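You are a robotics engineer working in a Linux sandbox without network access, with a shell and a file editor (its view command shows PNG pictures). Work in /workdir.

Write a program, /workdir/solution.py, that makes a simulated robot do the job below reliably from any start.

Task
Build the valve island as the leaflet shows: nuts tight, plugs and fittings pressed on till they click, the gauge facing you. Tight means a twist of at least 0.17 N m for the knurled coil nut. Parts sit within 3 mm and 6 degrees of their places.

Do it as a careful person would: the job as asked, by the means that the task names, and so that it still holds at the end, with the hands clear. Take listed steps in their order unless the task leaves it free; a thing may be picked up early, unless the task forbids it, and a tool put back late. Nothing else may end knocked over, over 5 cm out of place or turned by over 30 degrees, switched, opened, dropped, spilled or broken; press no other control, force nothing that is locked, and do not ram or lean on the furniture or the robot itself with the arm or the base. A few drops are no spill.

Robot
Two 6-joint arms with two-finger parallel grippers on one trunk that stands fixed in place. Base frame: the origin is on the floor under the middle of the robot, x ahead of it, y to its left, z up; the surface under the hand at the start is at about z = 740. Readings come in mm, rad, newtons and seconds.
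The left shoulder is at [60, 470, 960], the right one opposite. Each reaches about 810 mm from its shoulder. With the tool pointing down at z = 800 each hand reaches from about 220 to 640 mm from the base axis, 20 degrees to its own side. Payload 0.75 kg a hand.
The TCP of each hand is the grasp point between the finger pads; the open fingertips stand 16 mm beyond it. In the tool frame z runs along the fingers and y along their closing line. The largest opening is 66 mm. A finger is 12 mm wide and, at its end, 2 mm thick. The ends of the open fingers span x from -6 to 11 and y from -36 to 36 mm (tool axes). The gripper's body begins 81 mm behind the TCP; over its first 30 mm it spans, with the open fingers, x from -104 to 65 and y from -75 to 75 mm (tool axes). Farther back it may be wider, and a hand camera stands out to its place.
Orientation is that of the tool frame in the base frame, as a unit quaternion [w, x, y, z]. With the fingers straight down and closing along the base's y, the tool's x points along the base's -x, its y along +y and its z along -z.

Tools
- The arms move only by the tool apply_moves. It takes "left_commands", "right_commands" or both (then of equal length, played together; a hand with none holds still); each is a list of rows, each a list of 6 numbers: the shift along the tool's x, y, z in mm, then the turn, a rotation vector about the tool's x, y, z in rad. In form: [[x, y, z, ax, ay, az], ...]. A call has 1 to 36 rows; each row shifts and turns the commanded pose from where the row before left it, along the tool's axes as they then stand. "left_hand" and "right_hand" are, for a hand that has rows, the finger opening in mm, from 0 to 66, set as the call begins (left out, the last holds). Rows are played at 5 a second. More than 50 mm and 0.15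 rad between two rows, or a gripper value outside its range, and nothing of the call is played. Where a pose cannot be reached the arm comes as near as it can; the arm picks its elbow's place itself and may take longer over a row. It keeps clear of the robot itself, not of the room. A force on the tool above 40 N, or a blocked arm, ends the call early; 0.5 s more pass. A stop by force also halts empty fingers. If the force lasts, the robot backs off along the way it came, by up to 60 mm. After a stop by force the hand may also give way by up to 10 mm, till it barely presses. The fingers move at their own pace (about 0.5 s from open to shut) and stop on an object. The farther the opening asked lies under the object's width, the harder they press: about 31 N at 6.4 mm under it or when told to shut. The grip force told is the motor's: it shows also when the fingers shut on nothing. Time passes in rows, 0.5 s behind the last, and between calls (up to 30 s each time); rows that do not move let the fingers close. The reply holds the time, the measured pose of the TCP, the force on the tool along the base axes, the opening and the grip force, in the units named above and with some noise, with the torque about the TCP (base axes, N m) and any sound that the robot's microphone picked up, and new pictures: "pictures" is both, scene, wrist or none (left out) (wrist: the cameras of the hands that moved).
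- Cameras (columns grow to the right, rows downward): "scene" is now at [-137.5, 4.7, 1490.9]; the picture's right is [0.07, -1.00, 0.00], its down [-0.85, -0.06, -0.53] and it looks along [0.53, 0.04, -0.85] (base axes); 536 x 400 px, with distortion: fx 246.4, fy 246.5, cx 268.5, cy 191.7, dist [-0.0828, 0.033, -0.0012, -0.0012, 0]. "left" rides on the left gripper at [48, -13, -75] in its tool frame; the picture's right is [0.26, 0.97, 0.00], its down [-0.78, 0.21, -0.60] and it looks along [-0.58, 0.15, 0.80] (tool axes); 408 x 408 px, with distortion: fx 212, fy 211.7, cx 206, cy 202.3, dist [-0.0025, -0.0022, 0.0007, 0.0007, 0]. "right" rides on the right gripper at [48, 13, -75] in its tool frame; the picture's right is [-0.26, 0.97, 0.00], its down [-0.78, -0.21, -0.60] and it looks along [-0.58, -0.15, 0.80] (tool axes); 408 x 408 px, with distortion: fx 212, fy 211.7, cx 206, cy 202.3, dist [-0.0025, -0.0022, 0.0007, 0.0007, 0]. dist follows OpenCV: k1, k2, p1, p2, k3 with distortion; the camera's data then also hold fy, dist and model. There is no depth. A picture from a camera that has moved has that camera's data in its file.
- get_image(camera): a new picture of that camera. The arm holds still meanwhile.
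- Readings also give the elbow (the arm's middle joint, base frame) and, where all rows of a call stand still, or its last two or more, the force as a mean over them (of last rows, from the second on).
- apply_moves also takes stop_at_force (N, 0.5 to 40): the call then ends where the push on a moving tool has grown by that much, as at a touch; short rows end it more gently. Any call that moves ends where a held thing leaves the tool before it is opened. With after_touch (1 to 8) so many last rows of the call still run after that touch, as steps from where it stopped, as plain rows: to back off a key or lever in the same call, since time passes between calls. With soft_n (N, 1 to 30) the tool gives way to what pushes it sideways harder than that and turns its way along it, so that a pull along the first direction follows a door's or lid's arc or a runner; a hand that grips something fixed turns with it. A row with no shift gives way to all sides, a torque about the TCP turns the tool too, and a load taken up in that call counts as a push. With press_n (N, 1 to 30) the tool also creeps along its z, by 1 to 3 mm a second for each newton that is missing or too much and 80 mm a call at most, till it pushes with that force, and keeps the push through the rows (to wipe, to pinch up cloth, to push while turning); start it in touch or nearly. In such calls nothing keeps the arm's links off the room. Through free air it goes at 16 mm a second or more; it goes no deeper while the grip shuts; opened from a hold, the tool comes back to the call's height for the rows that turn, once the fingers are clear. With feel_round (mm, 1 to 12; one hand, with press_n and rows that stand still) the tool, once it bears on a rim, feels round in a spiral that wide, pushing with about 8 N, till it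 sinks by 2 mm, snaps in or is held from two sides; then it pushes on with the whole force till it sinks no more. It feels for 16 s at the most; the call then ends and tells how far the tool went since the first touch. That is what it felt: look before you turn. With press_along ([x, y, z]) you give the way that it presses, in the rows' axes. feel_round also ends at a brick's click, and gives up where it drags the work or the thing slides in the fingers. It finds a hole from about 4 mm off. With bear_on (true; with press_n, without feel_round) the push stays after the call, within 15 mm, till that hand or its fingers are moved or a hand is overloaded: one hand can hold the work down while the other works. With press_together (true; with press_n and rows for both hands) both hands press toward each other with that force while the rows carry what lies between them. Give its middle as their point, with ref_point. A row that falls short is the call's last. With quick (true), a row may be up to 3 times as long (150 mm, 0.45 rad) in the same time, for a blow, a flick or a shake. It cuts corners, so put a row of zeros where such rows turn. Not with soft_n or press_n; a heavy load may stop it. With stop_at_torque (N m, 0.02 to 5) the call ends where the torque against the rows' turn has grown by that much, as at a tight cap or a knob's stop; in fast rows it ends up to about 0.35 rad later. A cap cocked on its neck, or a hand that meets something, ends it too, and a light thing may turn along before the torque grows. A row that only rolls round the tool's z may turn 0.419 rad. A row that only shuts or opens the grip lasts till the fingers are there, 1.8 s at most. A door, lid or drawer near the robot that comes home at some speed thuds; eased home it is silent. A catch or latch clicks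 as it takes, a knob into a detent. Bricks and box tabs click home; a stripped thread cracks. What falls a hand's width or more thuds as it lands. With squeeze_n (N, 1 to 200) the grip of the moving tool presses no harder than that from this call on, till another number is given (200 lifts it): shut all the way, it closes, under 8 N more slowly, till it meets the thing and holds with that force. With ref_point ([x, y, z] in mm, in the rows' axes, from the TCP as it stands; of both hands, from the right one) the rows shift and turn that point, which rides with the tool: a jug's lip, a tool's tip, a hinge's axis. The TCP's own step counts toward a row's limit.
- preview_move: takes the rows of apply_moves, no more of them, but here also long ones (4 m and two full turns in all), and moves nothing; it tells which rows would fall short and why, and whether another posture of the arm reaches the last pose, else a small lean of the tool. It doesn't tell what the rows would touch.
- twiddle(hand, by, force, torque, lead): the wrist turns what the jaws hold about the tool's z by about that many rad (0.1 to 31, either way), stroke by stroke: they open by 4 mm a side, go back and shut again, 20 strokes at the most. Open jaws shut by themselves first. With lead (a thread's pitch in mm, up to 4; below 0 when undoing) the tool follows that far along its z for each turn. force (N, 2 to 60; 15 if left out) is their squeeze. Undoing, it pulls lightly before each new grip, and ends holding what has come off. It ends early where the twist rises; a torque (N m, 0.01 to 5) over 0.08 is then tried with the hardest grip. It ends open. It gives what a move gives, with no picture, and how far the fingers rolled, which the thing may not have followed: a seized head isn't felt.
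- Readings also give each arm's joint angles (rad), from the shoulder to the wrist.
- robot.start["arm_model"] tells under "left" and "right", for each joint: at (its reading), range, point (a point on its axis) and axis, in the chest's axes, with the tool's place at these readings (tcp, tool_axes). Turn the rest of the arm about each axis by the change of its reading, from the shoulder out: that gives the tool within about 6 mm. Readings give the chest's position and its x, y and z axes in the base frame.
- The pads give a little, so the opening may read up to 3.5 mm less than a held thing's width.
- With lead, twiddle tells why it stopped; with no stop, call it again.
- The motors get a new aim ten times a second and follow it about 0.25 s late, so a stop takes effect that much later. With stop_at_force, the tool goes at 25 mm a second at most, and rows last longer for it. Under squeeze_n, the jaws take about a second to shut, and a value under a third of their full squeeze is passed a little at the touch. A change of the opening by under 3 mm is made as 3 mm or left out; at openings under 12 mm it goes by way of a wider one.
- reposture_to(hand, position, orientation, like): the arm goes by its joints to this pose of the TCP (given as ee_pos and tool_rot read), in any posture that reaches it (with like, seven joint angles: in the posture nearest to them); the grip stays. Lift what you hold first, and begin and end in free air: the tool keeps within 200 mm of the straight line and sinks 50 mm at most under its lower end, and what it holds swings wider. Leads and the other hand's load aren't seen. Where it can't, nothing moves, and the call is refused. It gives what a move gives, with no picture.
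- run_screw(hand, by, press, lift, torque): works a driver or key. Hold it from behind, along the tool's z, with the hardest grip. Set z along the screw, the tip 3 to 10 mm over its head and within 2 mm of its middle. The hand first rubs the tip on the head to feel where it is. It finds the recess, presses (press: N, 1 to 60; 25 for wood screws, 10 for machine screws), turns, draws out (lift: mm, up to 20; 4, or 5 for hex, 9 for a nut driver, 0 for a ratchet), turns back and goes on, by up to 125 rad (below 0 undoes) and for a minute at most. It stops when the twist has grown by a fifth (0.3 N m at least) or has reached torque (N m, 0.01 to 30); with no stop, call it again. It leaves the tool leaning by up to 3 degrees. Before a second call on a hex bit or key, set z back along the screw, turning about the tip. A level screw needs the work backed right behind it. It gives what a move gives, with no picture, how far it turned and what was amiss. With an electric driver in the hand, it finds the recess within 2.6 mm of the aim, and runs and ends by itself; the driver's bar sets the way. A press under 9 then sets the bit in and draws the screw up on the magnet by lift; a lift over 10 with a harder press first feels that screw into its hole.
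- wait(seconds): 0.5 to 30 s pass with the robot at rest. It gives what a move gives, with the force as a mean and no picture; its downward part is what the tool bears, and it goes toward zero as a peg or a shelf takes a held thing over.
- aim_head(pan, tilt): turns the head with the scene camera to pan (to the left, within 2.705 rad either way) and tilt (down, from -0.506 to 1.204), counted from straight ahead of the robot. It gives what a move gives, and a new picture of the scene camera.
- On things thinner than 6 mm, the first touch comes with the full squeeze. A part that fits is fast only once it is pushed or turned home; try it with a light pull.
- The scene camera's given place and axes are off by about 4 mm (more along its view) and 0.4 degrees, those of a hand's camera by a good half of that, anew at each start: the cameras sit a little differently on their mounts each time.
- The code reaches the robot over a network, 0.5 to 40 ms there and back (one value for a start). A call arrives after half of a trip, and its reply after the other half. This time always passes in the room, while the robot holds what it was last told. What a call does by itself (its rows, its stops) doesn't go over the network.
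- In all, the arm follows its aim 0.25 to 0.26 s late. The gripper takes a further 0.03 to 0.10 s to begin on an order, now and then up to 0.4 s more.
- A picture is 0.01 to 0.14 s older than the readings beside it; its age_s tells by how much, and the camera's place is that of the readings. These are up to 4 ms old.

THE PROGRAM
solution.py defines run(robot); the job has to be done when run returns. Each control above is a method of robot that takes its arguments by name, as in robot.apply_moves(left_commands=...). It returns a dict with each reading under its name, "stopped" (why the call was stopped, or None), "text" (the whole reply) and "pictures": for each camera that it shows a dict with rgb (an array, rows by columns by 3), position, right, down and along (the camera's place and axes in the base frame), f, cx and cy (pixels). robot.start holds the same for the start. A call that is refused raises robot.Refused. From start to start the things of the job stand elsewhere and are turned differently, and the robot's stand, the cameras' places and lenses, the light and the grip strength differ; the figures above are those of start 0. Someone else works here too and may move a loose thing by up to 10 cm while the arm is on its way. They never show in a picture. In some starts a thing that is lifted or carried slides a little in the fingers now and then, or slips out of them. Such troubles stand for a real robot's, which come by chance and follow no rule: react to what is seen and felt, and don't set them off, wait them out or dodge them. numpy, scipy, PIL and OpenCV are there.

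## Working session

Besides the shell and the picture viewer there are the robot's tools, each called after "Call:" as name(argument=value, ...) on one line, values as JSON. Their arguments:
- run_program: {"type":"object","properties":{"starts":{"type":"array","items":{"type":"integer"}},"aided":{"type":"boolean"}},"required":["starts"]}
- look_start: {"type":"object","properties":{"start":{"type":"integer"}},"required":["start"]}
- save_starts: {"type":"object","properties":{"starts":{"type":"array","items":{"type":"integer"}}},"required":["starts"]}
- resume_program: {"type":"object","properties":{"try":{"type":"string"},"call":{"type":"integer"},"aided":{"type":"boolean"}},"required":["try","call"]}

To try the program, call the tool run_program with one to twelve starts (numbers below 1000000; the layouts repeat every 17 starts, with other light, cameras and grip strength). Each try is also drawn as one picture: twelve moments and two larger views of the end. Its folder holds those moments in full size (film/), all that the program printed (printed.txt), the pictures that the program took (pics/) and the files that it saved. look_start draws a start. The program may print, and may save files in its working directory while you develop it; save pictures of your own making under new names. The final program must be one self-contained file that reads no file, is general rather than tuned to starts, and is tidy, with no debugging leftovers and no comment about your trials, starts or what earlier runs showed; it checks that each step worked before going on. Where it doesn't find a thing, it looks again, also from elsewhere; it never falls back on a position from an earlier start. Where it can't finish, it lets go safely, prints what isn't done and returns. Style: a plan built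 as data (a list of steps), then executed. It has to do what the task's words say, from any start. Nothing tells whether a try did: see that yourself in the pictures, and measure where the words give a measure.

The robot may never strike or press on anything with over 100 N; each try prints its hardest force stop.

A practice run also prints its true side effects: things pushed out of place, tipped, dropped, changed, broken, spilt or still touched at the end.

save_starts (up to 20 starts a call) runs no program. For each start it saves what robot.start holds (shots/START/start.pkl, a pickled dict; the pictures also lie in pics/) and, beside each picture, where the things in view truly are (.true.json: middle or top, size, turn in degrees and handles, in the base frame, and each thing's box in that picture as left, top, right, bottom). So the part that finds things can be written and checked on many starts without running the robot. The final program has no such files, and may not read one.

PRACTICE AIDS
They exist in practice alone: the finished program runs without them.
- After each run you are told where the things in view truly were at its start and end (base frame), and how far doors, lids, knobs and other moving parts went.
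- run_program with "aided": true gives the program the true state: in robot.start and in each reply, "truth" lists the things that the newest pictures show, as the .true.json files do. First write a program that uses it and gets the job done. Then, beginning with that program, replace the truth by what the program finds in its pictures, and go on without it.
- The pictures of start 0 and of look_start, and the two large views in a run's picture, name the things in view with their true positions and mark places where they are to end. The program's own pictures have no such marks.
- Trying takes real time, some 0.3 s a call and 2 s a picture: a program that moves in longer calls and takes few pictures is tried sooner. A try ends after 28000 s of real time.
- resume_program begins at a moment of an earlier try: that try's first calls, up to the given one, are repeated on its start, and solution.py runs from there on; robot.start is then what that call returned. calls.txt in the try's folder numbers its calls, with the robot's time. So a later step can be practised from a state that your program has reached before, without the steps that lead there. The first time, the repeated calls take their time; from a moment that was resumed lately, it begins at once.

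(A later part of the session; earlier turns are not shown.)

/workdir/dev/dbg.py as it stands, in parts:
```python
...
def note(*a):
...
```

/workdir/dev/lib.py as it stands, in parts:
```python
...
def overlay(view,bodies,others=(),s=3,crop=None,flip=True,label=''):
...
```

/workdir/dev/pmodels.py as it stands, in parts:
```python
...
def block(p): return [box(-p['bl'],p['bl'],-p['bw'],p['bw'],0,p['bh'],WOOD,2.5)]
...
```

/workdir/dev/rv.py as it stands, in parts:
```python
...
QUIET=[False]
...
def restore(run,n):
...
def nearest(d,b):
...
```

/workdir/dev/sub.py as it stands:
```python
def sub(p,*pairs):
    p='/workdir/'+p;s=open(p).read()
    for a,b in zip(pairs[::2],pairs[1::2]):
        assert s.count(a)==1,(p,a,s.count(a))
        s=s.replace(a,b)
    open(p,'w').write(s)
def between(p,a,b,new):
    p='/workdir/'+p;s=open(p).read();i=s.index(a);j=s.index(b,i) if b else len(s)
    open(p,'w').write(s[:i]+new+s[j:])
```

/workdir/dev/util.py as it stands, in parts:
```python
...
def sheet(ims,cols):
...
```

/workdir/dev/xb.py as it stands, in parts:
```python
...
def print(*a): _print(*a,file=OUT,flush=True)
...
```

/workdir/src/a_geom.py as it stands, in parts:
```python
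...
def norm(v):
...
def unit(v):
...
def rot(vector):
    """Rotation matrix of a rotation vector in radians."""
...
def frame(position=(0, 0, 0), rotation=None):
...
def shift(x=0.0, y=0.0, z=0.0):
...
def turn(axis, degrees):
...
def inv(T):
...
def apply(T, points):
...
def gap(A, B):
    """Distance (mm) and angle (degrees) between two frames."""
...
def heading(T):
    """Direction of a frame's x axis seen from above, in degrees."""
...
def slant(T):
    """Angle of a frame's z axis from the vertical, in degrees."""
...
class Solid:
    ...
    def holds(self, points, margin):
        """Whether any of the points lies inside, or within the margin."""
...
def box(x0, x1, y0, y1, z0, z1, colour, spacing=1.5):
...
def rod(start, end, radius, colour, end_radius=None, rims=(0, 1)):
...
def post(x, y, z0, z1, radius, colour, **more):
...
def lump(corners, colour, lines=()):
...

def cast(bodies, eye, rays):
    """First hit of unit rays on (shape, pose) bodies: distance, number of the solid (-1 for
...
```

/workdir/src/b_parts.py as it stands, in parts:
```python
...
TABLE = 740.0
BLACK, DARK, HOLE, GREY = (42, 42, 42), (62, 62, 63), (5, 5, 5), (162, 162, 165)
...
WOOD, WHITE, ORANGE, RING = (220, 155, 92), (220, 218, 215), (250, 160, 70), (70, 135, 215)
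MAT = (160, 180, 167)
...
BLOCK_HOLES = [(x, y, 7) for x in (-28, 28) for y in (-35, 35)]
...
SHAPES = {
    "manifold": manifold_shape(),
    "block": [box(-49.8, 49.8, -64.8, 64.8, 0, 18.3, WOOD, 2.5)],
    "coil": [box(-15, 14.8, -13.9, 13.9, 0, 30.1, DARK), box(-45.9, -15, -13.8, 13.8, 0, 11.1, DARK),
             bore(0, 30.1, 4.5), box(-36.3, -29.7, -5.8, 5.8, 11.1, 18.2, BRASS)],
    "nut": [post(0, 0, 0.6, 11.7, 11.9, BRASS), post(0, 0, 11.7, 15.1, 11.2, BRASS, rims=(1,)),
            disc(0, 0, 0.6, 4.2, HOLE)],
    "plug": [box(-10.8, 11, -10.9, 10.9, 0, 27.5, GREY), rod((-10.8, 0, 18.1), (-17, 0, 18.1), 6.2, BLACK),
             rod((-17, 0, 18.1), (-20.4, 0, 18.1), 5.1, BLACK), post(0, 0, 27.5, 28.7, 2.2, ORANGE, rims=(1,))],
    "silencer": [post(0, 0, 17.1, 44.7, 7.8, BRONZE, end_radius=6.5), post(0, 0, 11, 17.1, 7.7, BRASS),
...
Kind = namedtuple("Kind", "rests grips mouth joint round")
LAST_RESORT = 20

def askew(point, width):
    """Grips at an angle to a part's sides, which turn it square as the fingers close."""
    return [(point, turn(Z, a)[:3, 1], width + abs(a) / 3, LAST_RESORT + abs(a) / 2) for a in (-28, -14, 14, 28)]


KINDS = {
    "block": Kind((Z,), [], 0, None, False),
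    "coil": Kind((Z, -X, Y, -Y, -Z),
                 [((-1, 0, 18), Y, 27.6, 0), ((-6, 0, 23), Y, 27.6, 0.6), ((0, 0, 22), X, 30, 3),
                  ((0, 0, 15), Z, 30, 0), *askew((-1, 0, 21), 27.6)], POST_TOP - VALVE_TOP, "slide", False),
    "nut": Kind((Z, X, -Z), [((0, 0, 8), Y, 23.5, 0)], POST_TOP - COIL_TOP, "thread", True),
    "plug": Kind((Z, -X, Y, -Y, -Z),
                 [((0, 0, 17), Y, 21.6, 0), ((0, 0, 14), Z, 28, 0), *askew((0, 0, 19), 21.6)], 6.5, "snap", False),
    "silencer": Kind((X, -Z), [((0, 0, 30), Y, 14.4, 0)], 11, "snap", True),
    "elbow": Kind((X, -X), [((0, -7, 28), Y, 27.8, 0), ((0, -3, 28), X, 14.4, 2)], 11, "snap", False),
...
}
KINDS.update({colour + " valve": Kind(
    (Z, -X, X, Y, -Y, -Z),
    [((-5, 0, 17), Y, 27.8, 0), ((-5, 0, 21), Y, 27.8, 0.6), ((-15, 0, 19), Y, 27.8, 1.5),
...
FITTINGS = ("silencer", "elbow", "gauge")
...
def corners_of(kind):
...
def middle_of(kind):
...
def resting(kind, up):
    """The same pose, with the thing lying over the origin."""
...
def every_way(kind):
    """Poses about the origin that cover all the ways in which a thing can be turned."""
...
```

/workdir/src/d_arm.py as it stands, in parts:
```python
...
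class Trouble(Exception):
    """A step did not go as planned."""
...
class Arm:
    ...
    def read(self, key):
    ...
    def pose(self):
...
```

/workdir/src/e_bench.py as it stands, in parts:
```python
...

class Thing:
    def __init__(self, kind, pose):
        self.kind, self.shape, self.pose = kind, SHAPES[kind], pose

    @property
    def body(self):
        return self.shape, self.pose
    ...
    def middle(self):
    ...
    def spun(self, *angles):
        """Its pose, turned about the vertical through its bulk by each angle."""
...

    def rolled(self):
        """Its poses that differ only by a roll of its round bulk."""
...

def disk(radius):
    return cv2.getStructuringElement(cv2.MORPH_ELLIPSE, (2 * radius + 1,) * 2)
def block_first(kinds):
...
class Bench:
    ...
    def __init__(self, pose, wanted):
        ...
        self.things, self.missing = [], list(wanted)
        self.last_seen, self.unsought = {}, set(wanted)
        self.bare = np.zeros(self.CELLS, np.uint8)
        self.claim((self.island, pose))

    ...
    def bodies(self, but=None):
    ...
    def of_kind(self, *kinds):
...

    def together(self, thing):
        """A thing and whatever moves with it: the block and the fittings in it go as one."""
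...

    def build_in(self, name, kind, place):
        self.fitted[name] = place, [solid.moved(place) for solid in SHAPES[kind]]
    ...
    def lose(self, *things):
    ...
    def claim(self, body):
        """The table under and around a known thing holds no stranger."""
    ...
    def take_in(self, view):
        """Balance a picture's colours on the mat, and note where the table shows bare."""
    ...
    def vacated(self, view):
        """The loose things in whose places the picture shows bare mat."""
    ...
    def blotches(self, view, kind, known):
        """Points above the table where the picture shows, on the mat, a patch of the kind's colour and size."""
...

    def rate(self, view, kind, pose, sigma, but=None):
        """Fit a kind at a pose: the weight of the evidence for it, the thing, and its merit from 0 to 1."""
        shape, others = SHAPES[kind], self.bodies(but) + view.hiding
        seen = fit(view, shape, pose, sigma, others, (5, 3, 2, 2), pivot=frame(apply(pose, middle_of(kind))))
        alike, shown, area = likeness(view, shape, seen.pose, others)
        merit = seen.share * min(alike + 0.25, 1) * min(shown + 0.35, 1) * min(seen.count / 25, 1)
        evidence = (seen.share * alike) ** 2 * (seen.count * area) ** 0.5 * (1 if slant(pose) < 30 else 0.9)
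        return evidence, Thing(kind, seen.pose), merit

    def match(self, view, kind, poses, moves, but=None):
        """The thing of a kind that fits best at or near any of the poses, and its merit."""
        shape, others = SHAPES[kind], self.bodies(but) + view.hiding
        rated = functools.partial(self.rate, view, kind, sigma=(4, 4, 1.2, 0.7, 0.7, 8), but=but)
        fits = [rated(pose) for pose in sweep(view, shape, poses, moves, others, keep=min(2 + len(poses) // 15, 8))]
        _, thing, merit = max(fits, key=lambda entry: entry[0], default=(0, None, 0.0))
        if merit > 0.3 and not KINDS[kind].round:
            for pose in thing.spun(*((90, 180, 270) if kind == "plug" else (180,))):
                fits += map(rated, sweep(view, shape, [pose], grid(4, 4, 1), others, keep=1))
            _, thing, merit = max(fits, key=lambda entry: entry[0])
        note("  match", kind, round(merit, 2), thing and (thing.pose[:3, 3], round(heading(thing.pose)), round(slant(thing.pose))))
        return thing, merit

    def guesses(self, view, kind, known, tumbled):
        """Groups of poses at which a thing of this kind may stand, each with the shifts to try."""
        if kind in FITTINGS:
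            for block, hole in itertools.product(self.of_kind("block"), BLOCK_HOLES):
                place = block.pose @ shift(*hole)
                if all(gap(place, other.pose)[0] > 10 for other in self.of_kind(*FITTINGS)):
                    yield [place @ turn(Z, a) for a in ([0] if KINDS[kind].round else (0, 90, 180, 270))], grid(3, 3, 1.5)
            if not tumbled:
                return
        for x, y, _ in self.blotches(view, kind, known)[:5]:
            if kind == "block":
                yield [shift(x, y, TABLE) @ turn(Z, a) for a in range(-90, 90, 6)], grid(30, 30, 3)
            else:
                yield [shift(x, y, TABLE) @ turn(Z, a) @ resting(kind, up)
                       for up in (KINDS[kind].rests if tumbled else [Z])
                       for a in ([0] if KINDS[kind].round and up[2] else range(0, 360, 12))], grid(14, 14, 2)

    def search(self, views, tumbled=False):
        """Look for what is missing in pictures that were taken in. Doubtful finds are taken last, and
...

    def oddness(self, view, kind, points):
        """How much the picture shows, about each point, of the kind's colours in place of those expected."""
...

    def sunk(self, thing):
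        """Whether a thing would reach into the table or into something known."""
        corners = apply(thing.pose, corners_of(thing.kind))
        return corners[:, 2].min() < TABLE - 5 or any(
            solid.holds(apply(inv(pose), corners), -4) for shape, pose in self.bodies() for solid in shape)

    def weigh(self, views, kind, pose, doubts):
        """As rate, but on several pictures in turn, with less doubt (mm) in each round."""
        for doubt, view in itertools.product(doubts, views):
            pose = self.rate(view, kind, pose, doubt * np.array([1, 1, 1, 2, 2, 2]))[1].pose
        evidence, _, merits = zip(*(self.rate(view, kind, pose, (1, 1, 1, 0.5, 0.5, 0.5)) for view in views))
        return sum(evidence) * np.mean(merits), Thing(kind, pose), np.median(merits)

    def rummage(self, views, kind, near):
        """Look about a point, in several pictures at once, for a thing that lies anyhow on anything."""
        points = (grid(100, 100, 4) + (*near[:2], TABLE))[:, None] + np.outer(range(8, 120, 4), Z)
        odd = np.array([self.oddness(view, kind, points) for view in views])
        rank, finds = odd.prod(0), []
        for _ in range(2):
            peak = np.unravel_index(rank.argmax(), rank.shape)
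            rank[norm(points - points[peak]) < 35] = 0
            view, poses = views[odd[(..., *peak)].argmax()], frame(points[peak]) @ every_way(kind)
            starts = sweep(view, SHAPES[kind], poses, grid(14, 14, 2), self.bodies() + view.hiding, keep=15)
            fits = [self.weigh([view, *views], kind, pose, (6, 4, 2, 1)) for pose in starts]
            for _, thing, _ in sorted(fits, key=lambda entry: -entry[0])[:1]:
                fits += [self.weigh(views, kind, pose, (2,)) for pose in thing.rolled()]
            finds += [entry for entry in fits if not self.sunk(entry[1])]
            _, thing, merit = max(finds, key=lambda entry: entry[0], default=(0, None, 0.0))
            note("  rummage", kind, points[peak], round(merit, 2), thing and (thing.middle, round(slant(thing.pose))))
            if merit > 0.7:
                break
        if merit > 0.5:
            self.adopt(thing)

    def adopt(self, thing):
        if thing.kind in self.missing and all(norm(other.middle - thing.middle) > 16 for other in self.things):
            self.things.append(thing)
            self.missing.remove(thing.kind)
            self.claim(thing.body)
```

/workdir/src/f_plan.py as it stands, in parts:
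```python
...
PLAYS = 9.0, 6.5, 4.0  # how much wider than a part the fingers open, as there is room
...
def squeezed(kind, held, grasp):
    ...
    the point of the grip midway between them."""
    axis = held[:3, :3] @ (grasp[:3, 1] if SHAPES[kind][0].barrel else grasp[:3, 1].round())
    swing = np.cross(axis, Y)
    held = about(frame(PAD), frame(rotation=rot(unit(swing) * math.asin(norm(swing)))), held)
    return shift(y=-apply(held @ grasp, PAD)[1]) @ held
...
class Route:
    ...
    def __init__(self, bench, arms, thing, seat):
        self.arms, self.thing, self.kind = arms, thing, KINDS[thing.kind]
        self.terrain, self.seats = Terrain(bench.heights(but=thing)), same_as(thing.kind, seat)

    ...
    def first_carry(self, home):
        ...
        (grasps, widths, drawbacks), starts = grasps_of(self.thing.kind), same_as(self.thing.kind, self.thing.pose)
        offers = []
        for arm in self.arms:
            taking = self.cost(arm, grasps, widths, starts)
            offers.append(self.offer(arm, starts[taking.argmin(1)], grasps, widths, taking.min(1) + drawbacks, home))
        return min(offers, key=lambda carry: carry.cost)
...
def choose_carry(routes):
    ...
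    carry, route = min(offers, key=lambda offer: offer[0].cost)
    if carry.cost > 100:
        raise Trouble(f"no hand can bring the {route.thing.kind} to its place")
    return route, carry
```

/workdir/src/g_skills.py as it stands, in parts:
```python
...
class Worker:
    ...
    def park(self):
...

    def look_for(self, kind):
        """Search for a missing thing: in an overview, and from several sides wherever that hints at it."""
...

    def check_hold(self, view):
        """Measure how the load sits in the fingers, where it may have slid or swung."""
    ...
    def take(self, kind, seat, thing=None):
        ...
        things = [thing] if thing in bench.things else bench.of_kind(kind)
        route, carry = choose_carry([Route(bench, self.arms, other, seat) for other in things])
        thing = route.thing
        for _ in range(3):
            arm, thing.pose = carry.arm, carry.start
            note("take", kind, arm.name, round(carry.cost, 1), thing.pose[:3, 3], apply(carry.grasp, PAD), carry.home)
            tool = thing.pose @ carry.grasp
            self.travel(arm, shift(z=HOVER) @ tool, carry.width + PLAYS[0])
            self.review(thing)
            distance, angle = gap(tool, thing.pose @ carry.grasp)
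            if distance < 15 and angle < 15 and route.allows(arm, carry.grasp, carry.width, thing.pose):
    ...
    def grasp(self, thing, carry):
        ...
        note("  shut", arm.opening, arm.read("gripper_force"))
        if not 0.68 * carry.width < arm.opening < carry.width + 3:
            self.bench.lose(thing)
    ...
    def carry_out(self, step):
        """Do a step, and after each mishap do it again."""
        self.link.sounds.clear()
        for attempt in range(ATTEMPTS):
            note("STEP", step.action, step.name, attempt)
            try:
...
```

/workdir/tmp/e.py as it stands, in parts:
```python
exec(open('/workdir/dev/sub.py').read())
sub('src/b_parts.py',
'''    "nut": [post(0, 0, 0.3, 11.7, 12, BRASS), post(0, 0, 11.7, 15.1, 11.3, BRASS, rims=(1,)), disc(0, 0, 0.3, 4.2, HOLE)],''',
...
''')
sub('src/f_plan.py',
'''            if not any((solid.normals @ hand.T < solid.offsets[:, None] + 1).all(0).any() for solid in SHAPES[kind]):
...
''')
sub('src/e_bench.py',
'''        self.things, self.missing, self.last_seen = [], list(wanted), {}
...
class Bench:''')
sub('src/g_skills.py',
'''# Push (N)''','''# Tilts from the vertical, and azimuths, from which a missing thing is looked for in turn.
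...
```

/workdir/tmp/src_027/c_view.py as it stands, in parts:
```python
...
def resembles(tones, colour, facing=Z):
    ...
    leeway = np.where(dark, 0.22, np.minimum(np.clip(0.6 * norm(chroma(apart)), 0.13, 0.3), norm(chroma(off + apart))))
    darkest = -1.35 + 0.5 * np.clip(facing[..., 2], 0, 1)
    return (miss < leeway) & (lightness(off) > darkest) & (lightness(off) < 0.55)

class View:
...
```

```bash
cd /workdir && cat > tmp/c.py <<'EOF'
exec(open('/workdir/dev/rv.py').read())
QUIET[0]=True
ims=[]
for run,n in (('030_start5',142),('025_start2',84),('026_start8',80),('026_start5',82),('030_start0',174),('030_start5',139)):
    d,v,b=restore(run,n);t=nearest(d,b);oth=b.bodies(t)+v.hiding
    th,m=b.match(v,'plug',t.spun(-10,0,10),grid(12,12,1.5),but=t)
    s=fit(v,t.shape,th.pose,(1,1,1,1,1,1),oth,(3,2,2));L=likeness(v,t.shape,s.pose,oth)
    px=v.lattice(1).reshape(-1,2);_,st,f=cast([(t.shape,s.pose)],v.pose[:3,3],v.rays(px));T=v.tones.reshape(-1,3)
    ax=chroma(tone(MAT)-tone(GREY))
    print(run,n,round(m,2),round(s.share,2),s.count,round(L[0],2),'axis',norm(ax).round(2))
    for nrm in np.unique(f[st==0].round(2),axis=0):
        k=(st==0)&(norm(f-nrm)<.05);off=T[k]-tone(GREY)
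        print('    ',nrm,k.sum(),'light',np.median(lightness(off)).round(2),'along',np.median(chroma(off)@ax/(ax@ax)).round(2),'miss',np.median(norm(chroma(off))).round(2),'ok',resembles(T[k],GREY,nrm).mean().round(2))
    ims.append(cv2.resize(overlay(v,[th.body],v.hiding,s=7,crop=8),(400,400)))
cv2.imwrite('/workdir/tmp/o.png',sheet(ims,3))
EOF
python tmp/c.py
```

```text
030_start5 142 0.45 0.69 129 0.4 axis 0.08
     [-0.96  0.27 -0.01] 2135 light -0.85 along 0.69 miss 0.06 ok 0.07
     [-0.01  0.01  1.  ] 610 light -0.35 along 0.04 miss 0.01 ok 0.97
     [ 0.27  0.96 -0.01] 11 light -0.54 along 0.76 miss 0.06 ok 0.18
025_start2 84 0.66 0.7 120 0.66 axis 0.08
     [-0.81  0.59 -0.  ] 1790 light -1.12 along 0.64 miss 0.05 ok 0.35
     [0. 0. 1.] 978 light -0.05 along -0.04 miss 0.01 ok 0.97
026_start8 80 0.7 0.75 130 0.72 axis 0.08
     [-0.89  0.45 -0.  ] 1743 light -1.01 along 0.52 miss 0.04 ok 0.46
     [0.   0.01 1.  ] 934 light -0.01 along -0.13 miss 0.02 ok 0.96
     [ 0.45  0.89 -0.01] 16 light -0.28 along 0.73 miss 0.06 ok 0.0
026_start5 82 0.7 0.7 117 0.72 axis 0.08
     [-0.98  0.2  -0.01] 1717 light -0.97 along 0.49 miss 0.04 ok 0.5
     [-0.01 -0.    1.  ] 906 light -0.12 along -0.04 miss 0.01 ok 0.96
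     [0.2  0.98 0.  ] 67 light -0.51 along 0.78 miss 0.07 ok 0.12
030_start0 174 0.54 0.75 140 0.5 axis 0.08
     [-0.88  0.48 -0.01] 13 light -0.45 along 0.91 miss 0.08 ok 0.15
     [-0.    0.01  1.  ] 1016 light 0.07 along 0.03 miss 0.0 ok 0.82
     [ 0.48  0.88 -0.01] 2348 light -0.96 along 0.62 miss 0.05 ok 0.13
030_start5 139 0.73 0.74 93 0.95 axis 0.08
     [ 0.01 -0.01  1.  ] 1801 light 0.14 along -0.08 miss 0.01 ok 1.0
     [0.52 0.86 0.  ] 92 light -0.73 along 0.6 miss 0.05 ok 0.4
```

View /workdir/tmp/o.png

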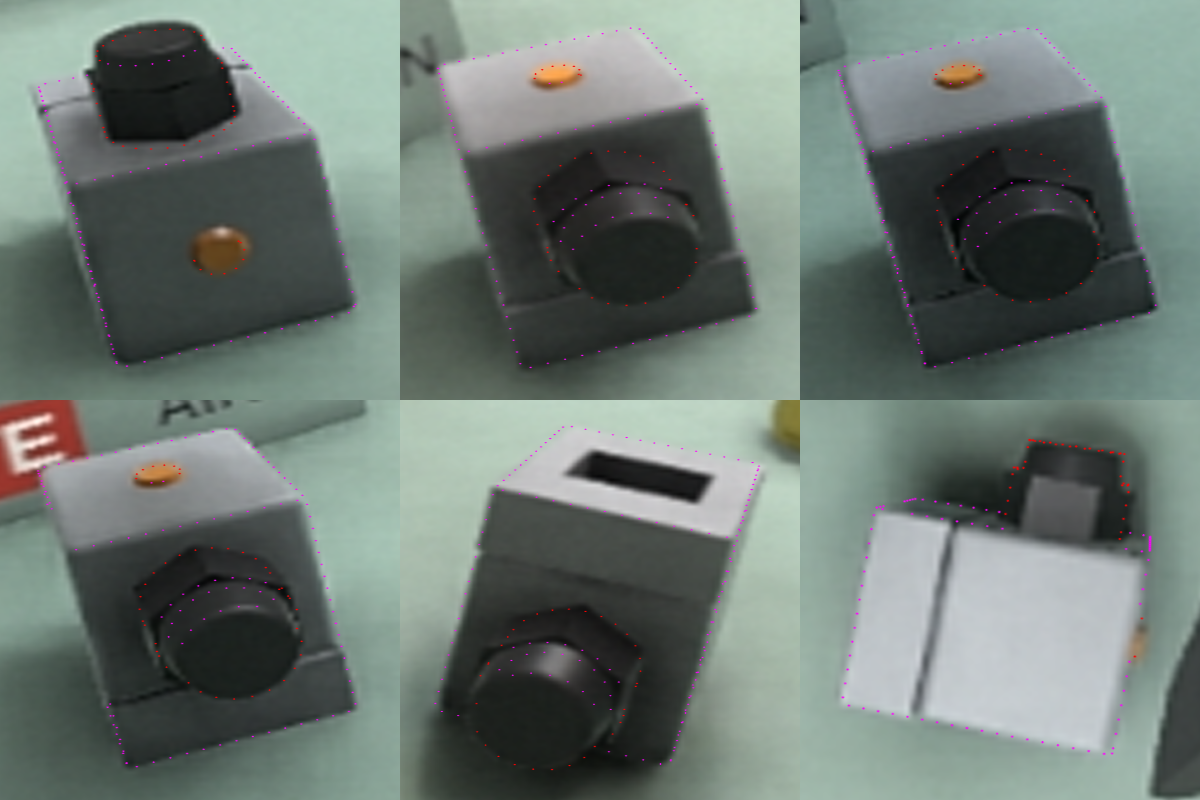

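```bash
cd /workdir && cp -r src tmp/src_029 && python - <<'EOF'
exec(open('dev/sub.py').read())
sub('src/c_view.py','''    darkest = -1.35 + 0.5 * np.clip(facing[..., 2], 0, 1)
    return (miss < leeway) & (lightness(off) > darkest) & (lightness(off) < 0.55)''','''    shade = 1 - np.clip(facing[..., 2], 0, 1)
    return (miss < leeway + 0.05 * shade) & (lightness(off) > -0.85 - 0.5 * shade) & (lightness(off) < 0.55)''')
sub('src/a_geom.py','''def cast(bodies, eye, rays):''','''def hexagon(x0, x1, z, radius, colour):
    """A six-sided piece along x, with a corner at its top."""
    corners = [(x, radius * math.sin(a), z + radius * math.cos(a)) for x in (x0, x1) for a in np.arange(6) * np.pi / 3]
    return lump(corners, colour, [line for i in range(6) for line in
                                  ((i, i + 6), (i, (i + 1) % 6), (i + 6, (i + 1) % 6 + 6))])


def cast(bodies, eye, rays):''')
EOF
cat > tmp/h.py <<'EOF'
exec(open('/workdir/dev/rv.py').read())
QUIET[0]=True
V=[]
for run,n in (('030_start5',142),('025_start2',84),('026_start8',80),('026_start5',82),('030_start0',174),('030_start5',139),('029_start14',104),('029_start14',109)):
    d,v,b=restore(run,n);t=nearest(d,b);th,m=b.match(v,'plug',t.spun(-10,0,10),grid(12,12,1.5),but=t);V.append((v,th.pose,b.bodies(t)+v.hiding))
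def shape(r,x1,x2,r2,z): return [SHAPES['plug'][0],hexagon(-10.8,x1,z,r,BLACK),rod((x1,0,z),(x2,0,z),r2,BLACK,rims=(1,)),SHAPES['plug'][3]]
def score(p):
    F=[fit(v,shape(*p),P,(1,1,1,1,1,1),o,(3,2,2)) for v,P,o in V];return np.mean([f.share for f in F]),[round(float(f.share),2) for f in F]
print([round(float(fit(v,SHAPES['plug'],P,(1,1,1,1,1,1),o,(3,2,2)).share),2) for v,P,o in V])
p=np.array([6.9,-16.5,-20.4,5.3,18.1]);best=score(p)[0]
for st in (.4,.4,.2,.2):
    for i in range(5):
        for s in (st,-st):
            q=p.copy();q[i]+=s;c=score(q)[0]
            if c>best: p,best=q,c
print(p,score(p))
v,P,o=V[4]
P=fit(v,shape(*p),P,(1,1,1,1,1,1),o,(3,2,2)).pose
for a,b_ in itertools.product((3,3.4,3.8),(6,6.4,6.8)):
    f=fit(v,shape(*p)+[box(-a,a,-b_,b_,-.1,.05,HOLE)],P,(1,1,1,1,1,1),o,(3,2,2));print(a,b_,round(f.share,3),f.count)
EOF
python tmp/h.py
```

```text
[0.69, 0.7, 0.75, 0.7, 0.75, 0.74, 0.83, 0.89]
[  7.1 -16.9 -20.4   5.3  18.1] (np.float64(0.830530207912419), [0.71, 0.82, 0.88, 0.86, 0.79, 0.81, 0.85, 0.93])
3 6 0.75 153
3 6.4 0.765 156
3 6.8 0.782 161
3.4 6 0.779 159
3.4 6.4 0.789 161
3.4 6.8 0.796 164
3.8 6 0.785 161
3.8 6.4 0.83 171
3.8 6.8 0.817 170
```

```bash
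cd /workdir && python - <<'EOF'
exec(open('dev/sub.py').read())
sub('src/b_parts.py','''    "plug": [box(-10.8, 11, -10.9, 10.9, 0, 27.5, GREY), rod((-10.8, 0, 18.1), (-17, 0, 18.1), 6.2, BLACK),
             rod((-17, 0, 18.1), (-20.4, 0, 18.1), 5.1, BLACK), post(0, 0, 27.5, 28.7, 2.2, ORANGE, rims=(1,))],''',
'''    "plug": [box(-10.8, 11, -10.9, 10.9, 0, 27.5, GREY), hexagon(-10.8, -16.9, 18.1, 7.1, BLACK),
             rod((-16.9, 0, 18.1), (-20.4, 0, 18.1), 5.3, BLACK, rims=(1,)),
             post(0, 0, 27.5, 28.7, 2.2, ORANGE, rims=(1,)), box(-3.8, 3.8, -6.4, 6.4, 0.1, -0.05, HOLE)],''',
'''def askew(point, width):
    """Grips at an angle to a part's sides, which turn it square as the fingers close."""
    return [(point, turn(Z, a)[:3, 1], width + abs(a) / 3, LAST_RESORT + abs(a) / 2) for a in (-28, -14, 14, 28)]
''','''def askew(point, axis, width, up, most=28):
    """Grips at an angle to a part's sides, which turn it square as the fingers close."""
    return [(point, turn(up, a)[:3, :3] @ axis, width + abs(a) / 3, LAST_RESORT + abs(a) / 2)
            for a in range(-most, most + 1, 14)]
''','*askew((-1, 0, 21), 27.6)]','*askew((-1, 0, 21), Y, 27.6, Z)]','*askew((0, 0, 19), 21.6)]','*askew((0, 0, 19), Y, 21.6, Z)]')
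between('src/b_parts.py','''    "silencer": Kind(''','''}
KINDS.update''','''    "silencer": Kind((X, -Z), [((0, 0, 30), Y, 14.4, 0), *askew((0, 0, 25), Y, 14.8, X, 42)], 11, "snap", True),
    "elbow": Kind((X, -X),
                  [((0, -7, 28), Y, 27.8, 0), ((0, -3, 28), X, 14.4, 2), *askew((0, -7, 28), Y, 27.8, X),
                   *askew((0, 0, 14), Y, 14.4, X, 42), *askew((0, -15, 28), Z, 14.4, X, 42),
                   *askew((0, 0, 18), Z, 34, X, 14)], 11, "snap", False),
    "gauge": Kind((-X, X),
                  [((0, 0, 42), X, 19, 0), *askew((0, 0, 15), Y, 11.6, X),
                   *(((0, 0, 42), turn(X, a)[:3, 1], 39.5, LAST_RESORT * (abs(a) > 24)) for a in range(-64, 65, 8))],
                  11, "snap", False),
''')
sub('src/f_plan.py','''    axis = held[:3, :3] @ (grasp[:3, 1] if SHAPES[kind][0].barrel else grasp[:3, 1].round())
    swing = np.cross(axis, Y)
''','''    axis = grasp[:3, 1]
    if kind != "gauge":
        axis = np.sign(axis) * (np.abs(axis) == np.abs(axis).max())
    swing = np.cross(held[:3, :3] @ axis, Y)
''','''        self.arms, self.thing, self.kind = arms, thing, KINDS[thing.kind]
''','''        self.arms, self.thing, self.kind, self.tried = arms, thing, KINDS[thing.kind], bench.tried
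''','''        offers = []
        for arm in self.arms:
            taking = self.cost(arm, grasps, widths, starts)
''','''        tools, offers = starts @ grasps[:, None], []
        repeats = sum(norm(tools[..., :3, 3] - tool[:3, 3]) + 30 * norm(tools[..., :3, 0] - tool[:3, 0]) < 16
                      for tool in self.tried)
        for arm in self.arms:
            taking = self.cost(arm, grasps, widths, starts) + 4 * repeats
''')
sub('src/e_bench.py','''class Thing:
    def __init__(self, kind, pose):
        self.kind, self.shape, self.pose = kind, SHAPES[kind], pose
''','''class Thing:
    """A loose thing. It is doubtful while it may lie another way round than it seems to."""

    def __init__(self, kind, pose):
        self.kind, self.shape, self.pose, self.doubtful = kind, SHAPES[kind], pose, False
''','''        self.last_seen, self.unsought = {}, set(wanted)
''','''        self.last_seen, self.unsought = {}, set(wanted)
        self.tried = []  # the tool poses at which the part of this step has been reached for
''')
between('src/e_bench.py','    def rolled(self):','def disk(','''    def twins(self):
        """All its poses in which its bulk fills about the same space."""
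        bulk, is_round = self.shape[0], KINDS[self.kind].round
        centre, size = middle_of(self.kind) if is_round else bulk.centre, np.ptp(bulk.corners, axis=0)
        if bulk.barrel:
            axis = unit(bulk.barrel[1] - bulk.barrel[0])
            turns = [rot(axis * math.radians(roll)) @ rot(flip * Y)
                     for roll in range(0, 360, 360 if is_round else 12) for flip in (0, np.pi)]
        else:
            turns = [R for R in Rotation.create_group("O").as_matrix() if np.abs(np.abs(R) @ size - size).max() < 3]
        return [self.pose @ frame(centre, R) @ frame(-centre) for R in turns]


# A thing as fitted to pictures: its merit from 0 to 1, the weight of the evidence for it, and by
# how many the edge points that agree outnumber those that do not.
Find = namedtuple("Find", "thing merit evidence surplus")
NOTHING = Find(None, 0.0, 0.0, 0.0)


def best_of(finds, measure="evidence"):
    return max(finds, key=lambda find: getattr(find, measure), default=NOTHING)


''')
between('src/e_bench.py','    def together(self','    def build_in','''    def holes(self):
        return [block.pose @ shift(*hole) for block in self.of_kind("block") for hole in BLOCK_HOLES]

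    def in_block(self, thing):
        return thing.kind in FITTINGS and any(gap(hole, thing.pose)[0] < 6 for hole in self.holes())

    def together(self, thing):
        """A thing and whatever moves with it: the block and the fittings in it go as one."""
        group = self.of_kind("block") + list(filter(self.in_block, self.things))
        return group if thing in group else [thing]

''')
between('src/e_bench.py','    def rate(self','    def oddness(','''    def rate(self, view, kind, pose, sigma, but=None):
        """Fit a kind at a pose."""
        shape, others = SHAPES[kind], self.bodies(but) + view.hiding
        seen = fit(view, shape, pose, sigma, others, (5, 3, 2, 2), pivot=frame(apply(pose, middle_of(kind))))
        alike, shown, area = likeness(view, shape, seen.pose, others)
        merit = seen.share * min(alike + 0.25, 1) * min(shown + 0.35, 1) * min(seen.count / 25, 1)
        evidence = (seen.share * alike) ** 2 * (seen.count * area) ** 0.5 * (1 if slant(pose) < 30 else 0.9)
        return Find(Thing(kind, seen.pose), merit, evidence, seen.count * (2 - 1 / max(seen.share, 0.01)))

    def match(self, view, kind, poses, moves, but=None):
        """The best fit of a kind at or near any of the poses."""
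        shape, others = SHAPES[kind], self.bodies(but) + view.hiding
        rated = functools.partial(self.rate, view, kind, sigma=(4, 4, 1.2, 0.7, 0.7, 8), but=but)
        best = best_of(map(rated, sweep(view, shape, poses, moves, others, keep=min(2 + len(poses) // 15, 8))))
        if best.merit > 0.3 and not KINDS[kind].round:
            for pose in best.thing.spun(*((90, 180, 270) if kind == "plug" else (180,))):
                best = best_of([best, *map(rated, sweep(view, shape, [pose], grid(4, 4, 1), others, keep=1))])
        note("  match", kind, round(best.merit, 2), best.thing and (best.thing.pose[:3, 3], round(heading(best.thing.pose)), round(slant(best.thing.pose))))
        return best

    def guesses(self, view, kind, known, tumbled):
        """Groups of poses at which a thing of this kind may stand, each with the shifts to try."""
        is_round = KINDS[kind].round
        if kind in FITTINGS:
            for hole in self.holes():
                if all(gap(hole, other.pose)[0] > 10 for other in self.of_kind(*FITTINGS)):
                    yield [hole @ turn(Z, a) for a in range(0, 360, 360 if is_round else 90)], grid(3, 3, 1.5)
            if not tumbled:
                return
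        for x, y, _ in self.blotches(view, kind, known)[:5]:
            if kind == "block":
                yield [shift(x, y, TABLE) @ turn(Z, a) for a in range(-90, 90, 6)], grid(30, 30, 3)
            else:
                yield [shift(x, y, TABLE) @ turn(Z, a) @ resting(kind, up)
                       for up in (KINDS[kind].rests if tumbled else [Z])
                       for a in range(0, 360, 360 if is_round and up[2] else 12)], grid(14, 14, 2)

    def search(self, views, tumbled=False):
        """Look for what is missing in pictures that were taken in. Weak finds are taken last, and only
        of things that stand upright."""
        weak = []
        for view in views:
            known = view.covered(self.bodies() + view.hiding) if self.missing else None
            for kind in block_first(self.missing):
                for poses, moves in self.guesses(view, kind, known, tumbled):
                    find = self.match(view, kind, poses, moves)
                    if find.merit > 0.75:
                        self.adopt(find.thing, doubtful=tumbled and kind != "block" and not self.in_block(find.thing))
                    elif find.merit > 0.5 and not tumbled:
                        weak.append(find)
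                    if kind not in self.missing:
                        break
        for find in sorted(weak, key=lambda find: -find.merit):
            self.adopt(find.thing)

''')
between('src/e_bench.py','    def sunk(self',None,'''    def sunk(self, thing):
        """Whether a thing would reach into the table or into something known."""
        corners = apply(thing.pose, corners_of(thing.kind))
        inside = any(solid.holds(apply(inv(pose), corners), -4) for shape, pose in self.bodies() for solid in shape)
        return corners[:, 2].min() < TABLE - 5 or (inside and not self.in_block(thing))

    def weigh(self, views, kind, pose, doubts):
        """Fit a kind to several pictures in turn, with less doubt (mm) in each round."""
        for doubt, view in itertools.product(doubts, views):
            pose = self.rate(view, kind, pose, doubt * np.array([1, 1, 1, 2, 2, 2])).thing.pose
        _, merits, evidence, surplus = zip(*(self.rate(view, kind, pose, (1, 1, 1, 0.5, 0.5, 0.5)) for view in views))
        return Find(Thing(kind, pose), np.median(merits), sum(evidence) * np.mean(merits), sum(surplus))

    def rummage(self, views, kind, near, reach):
        """Look about a point, in several pictures at once, for a thing that lies anyhow on anything."""
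        points = (grid(reach, reach, 4) + (*near[:2], TABLE))[:, None] + np.outer(range(8, 120, 4), Z)
        odd = np.array([self.oddness(view, kind, points) for view in views])
        rank, best = odd.prod(0), NOTHING
        for _ in range(2):
            peak = np.unravel_index(rank.argmax(), rank.shape)
            rank[norm(points - points[peak]) < 35] = 0
            view, poses = views[odd[(..., *peak)].argmax()], frame(points[peak]) @ every_way(kind)
            starts = sweep(view, SHAPES[kind], poses, grid(14, 14, 2), self.bodies() + view.hiding, keep=15)
            best = best_of([best, *(self.weigh([view, *views], kind, pose, (6, 4, 2, 1)) for pose in starts)])
            note("  rummage", kind, points[peak], round(best.merit, 2), best.thing and (best.thing.middle, round(slant(best.thing.pose))))
            if best.merit > 0.7:
                break
        return best

    def settle(self, views, guess):
        """Where exactly a thing lies and which way round, from pictures of all its sides."""
        best = self.weigh(views, guess.kind, guess.pose, (6, 4, 2, 1))
        if best.merit < 0.7:
            best = best_of([best, self.rummage(views, guess.kind, guess.middle, 24)])
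        finds = [self.weigh(views, guess.kind, pose, (2, 1)) for pose in best.thing.twins()]
        note("  settle", guess.kind, round(best.merit, 2), sorted([(round(f.surplus), round(f.merit, 2), self.sunk(f.thing)) for f in finds])[::-1][:3])
        return best_of([find for find in finds if not self.sunk(find.thing)], "surplus")

    def adopt(self, thing, doubtful=False):
        if thing.kind in self.missing and all(norm(other.middle - thing.middle) > 16 for other in self.things):
            thing.doubtful = doubtful
            self.things.append(thing)
            self.missing.remove(thing.kind)
            self.claim(thing.body)
''')
between('src/g_skills.py','    def look_for(self','    def check_hold(','''    def glance(self, point, *viewpoint):
        """A list with a picture of a point, taken in; empty if no hand can look there."""
        try:
            view = self.look(self.arms, point, *viewpoint)
        except Trouble:
            return []
        self.register(view)
        self.bench.take_in(view)
        return [view]

    def look_for(self, kind):
        """Search for a missing thing: in an overview, and from several sides wherever that hints at it."""
        self.park()
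        bench, overview = self.bench, self.overview()
        known, missing = overview.covered(bench.bodies()), bench.missing.count(kind)
        hints = bench.blotches(overview, kind, known)[:4] + bench.last_seen.get(kind, [])
        if kind in FITTINGS:
            hints += [block.middle for block in bench.of_kind("block")]
        series = [(hint, []) for hint in hints]
        for viewpoint, (hint, views) in itertools.product(itertools.islice(self.viewpoints, 3), series):
            views += self.glance(hint, 210, *viewpoint)
            bench.search(views[-1:], tumbled=True)
            if bench.missing.count(kind) < missing:
                return
        for hint, views in reversed(series):
            if len(views) > 1 and bench.missing.count(kind) == missing:
                find = bench.rummage(views, kind, hint, 100)
                if find.merit > 0.5:
                    bench.adopt(find.thing, doubtful=True)

    def examine(self, thing):
        """Look at a thing from all sides, to be sure how it lies."""
        views = [view for azimuth in (0, 90, 180, -90) for view in self.glance(thing.middle, 175, 40, azimuth)]
        self.bench.lose(thing)
        find = self.bench.settle(views, thing) if views else NOTHING
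        note("  examined", thing.kind, round(find.merit, 2), find.thing and (find.thing.middle, find.thing.pose[2, :3], round(heading(find.thing.pose))))
        if find.merit > 0.45:
            self.bench.adopt(find.thing)

    def take_stock(self, needed):
        """Look once for whatever has gone missing, so that the hands keep clear of it, and again for
        the kind that is needed."""
        bench = self.bench
        for kind in block_first(bench.unsought | ({needed} if not bench.of_kind(needed) else set())):
            if kind in bench.missing:
                self.look_for(kind)
        for thing in [thing for thing in bench.things if thing.doubtful]:
            self.examine(thing)
        bench.unsought.clear()
        if not bench.of_kind(needed):
            raise Trouble(f"no {needed} is to be seen")

    def review(self, thing):
        """Look closely at a loose thing, and notice what else has gone from its place."""
        bench, view = self.bench, self.arm.view()
        bench.take_in(view)
        upright_round = KINDS[thing.kind].round and abs(thing.pose[2, 2]) > 0.95
        find = bench.match(view, thing.kind, thing.spun(*((0,) if upright_round else (-10, 0, 10))),
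                           grid(12, 12, 1.5), but=thing)
        gone = ([thing] if find.merit < 0.55 else []) + bench.vacated(view) + bench.vacated(self.overview())
        for other in gone:
            bench.lose(*bench.together(other))
        if gone:
            bench.search([view], tumbled=True)
            raise Trouble(f"the {gone[0].kind} is not where it was")
        thing.pose = find.thing.pose

''')
sub('src/g_skills.py','''        route, carry = choose_carry([Route(bench, self.arms, other, seat) for other in things])
        thing = route.thing
''','''        route, carry = choose_carry([Route(bench, self.arms, other, seat) for other in things])
        thing = route.thing
''','''            tool = thing.pose @ carry.grasp
            self.travel(arm, shift(z=HOVER) @ tool, carry.width + PLAYS[0])
''','''            tool = thing.pose @ carry.grasp
            bench.tried.append(tool)
            self.travel(arm, shift(z=HOVER) @ tool, carry.width + PLAYS[0])
''','''        if not 0.68 * carry.width < arm.opening < carry.width + 3:''','''        if not 0.68 * carry.width - 7 * (carry.cost > LAST_RESORT) < arm.opening < carry.width + 3:''',
'''        self.link.sounds.clear()
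''','''        self.link.sounds.clear()
        self.bench.tried.clear()
''')
sub('src/f_plan.py','''    if carry.cost > 100:
        raise''','''    if carry.cost > 100:
        route.thing.doubtful = True
        raise''')
EOF
sed -i 's/th,m=b.match(\(.*\),but=t)/th,m=b.match(\1,but=t)[:2]/; s/f,m=b.match(\(.*\),but=t)/f,m=b.match(\1,but=t)[:2]/' tmp/a.py tmp/c.py
python tmp/p2.py "030_start5:front right elbow:silencer:front left silencer" "030_start5:rear right gauge:elbow:front right elbow" "030_start0:rear right gauge:elbow:front right elbow"; python tmp/c.py | grep -v "^    "
```

```text
030_start5:front right elbow:silencer:front left silencer [ 702.69 -174.1   747.5 ] 48.6 45.0 remaining 11.9 1 s
   left reach 0 of 7128 free 0
   right reach 1164 of 7128 free 50
030_start5:rear right gauge:elbow:front right elbow [ 697.65 -183.79  747.58] inf inf remaining 14.7 2 s
   left reach 0 of 1019 free 0
   right reach 71 of 1019 free 0
030_start0:rear right gauge:elbow:front right elbow [ 622.1  -218.64  747.43] inf 119.0 remaining 14.7 1 s
   left reach 0 of 1019 free 0
   right reach 386 of 1019 free 15
030_start5 142 0.74 0.74 117 0.9 axis 0.08
025_start2 84 0.81 0.81 139 0.91 axis 0.08
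026_start8 80 0.84 0.83 166 0.96 axis 0.08
026_start5 82 0.87 0.88 177 0.96 axis 0.08
030_start0 174 0.81 0.84 174 0.82 axis 0.08
030_start5 139 0.82 0.83 110 0.97 axis 0.08
```

```bash
cd /workdir && cat > tmp/s.py <<'EOF'
exec(open('/workdir/dev/rv.py').read())
ims=[]
for a in sys.argv[1:]:
    run,kind,ns,xy=a.split(':');R=[restore(run,int(n)) for n in ns.split(',')];b=R[-1][2];xy=np.array(xy.split(','),float);t0=time.time()
    views=[r[1] for r in R]
    g=[t for t in b.of_kind(kind) if norm(t.middle[:2]-xy)<30]
    if g: g=g[0];b.lose(g)
    else: g=b.rummage(views,kind,xy,100).thing
    f=b.settle(views,g);print(a,round(time.time()-t0),'s',round(f.merit,2),f.thing.middle,f.thing.pose[2,:3])
    ims+=[cv2.resize(overlay(v,[f.thing.body],v.hiding,s=5,crop=14),(300,300)) for v in (views*3)[:3]]
cv2.imwrite('/workdir/tmp/o2.png',sheet(ims,6))
EOF
python tmp/s.py 027_start14:gauge:110,113,116:650,-270 "030_start5:blue valve:15,16,18:370,67" 030_start0:nut:105,106:590,-297 030_start0:nut:127:350,-20 030_start0:elbow:222,223,224:597,-212 030_start5:plug:149,150,151,152:406,-53
```

```text
  rummage gauge [ 654. -250.  780.] 0.98 (array([ 649.9 , -249.63,  768.3 ]), 29)
  settle gauge 0.82 [(197, np.float64(0.88), False), (196, np.float64(0.81), False), (186, np.float64(0.94), True)]
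027_start14:gauge:110,113,116:650,-270 30 s 0.88 [ 663.71 -256.32  773.31] [ 0.01 -0.93  0.37]
lost blue valve
  settle blue valve 0.79 [(543, np.float64(0.9), False), (500, np.float64(0.87), False), (345, np.float64(0.78), False)]
030_start5:blue valve:15,16,18:370,67 2 s 0.9 [373.4   70.23 753.16] [ 0.02 -0.03 -1.  ]
lost nut
  settle nut 0.84 [(142, np.float64(0.92), False), (106, np.float64(0.83), False)]
030_start0:nut:105,106:590,-297 1 s 0.92 [ 582.33 -297.62  751.96] [-0.98 -0.17  0.05]
lost nut
  settle nut 0.94 [(87, np.float64(0.94), False), (60, np.float64(0.95), False)]
030_start0:nut:127:350,-20 0 s 0.94 [353.62 -16.89 748.18] [ 0.01 -0.01 -1.  ]
  rummage elbow [ 601. -204.  748.] 0.86 (array([ 601.68, -211.72,  754.43]), 132)
  settle elbow 0.86 [(230, np.float64(0.88), False), (220, np.float64(0.86), False), (216, np.float64(0.86), False)]
030_start0:elbow:222,223,224:597,-212 25 s 0.88 [ 601.66 -211.69  754.33] [ 0.75  0.07 -0.66]
lost plug
  settle plug 0.87 [(362, np.float64(0.82), False), (247, np.float64(0.81), np.True_), (175, np.float64(0.64), False)]
030_start5:plug:149,150,151,152:406,-53 3 s 0.82 [411.61 -48.47 755.63] [-1.    0.    0.05]
```

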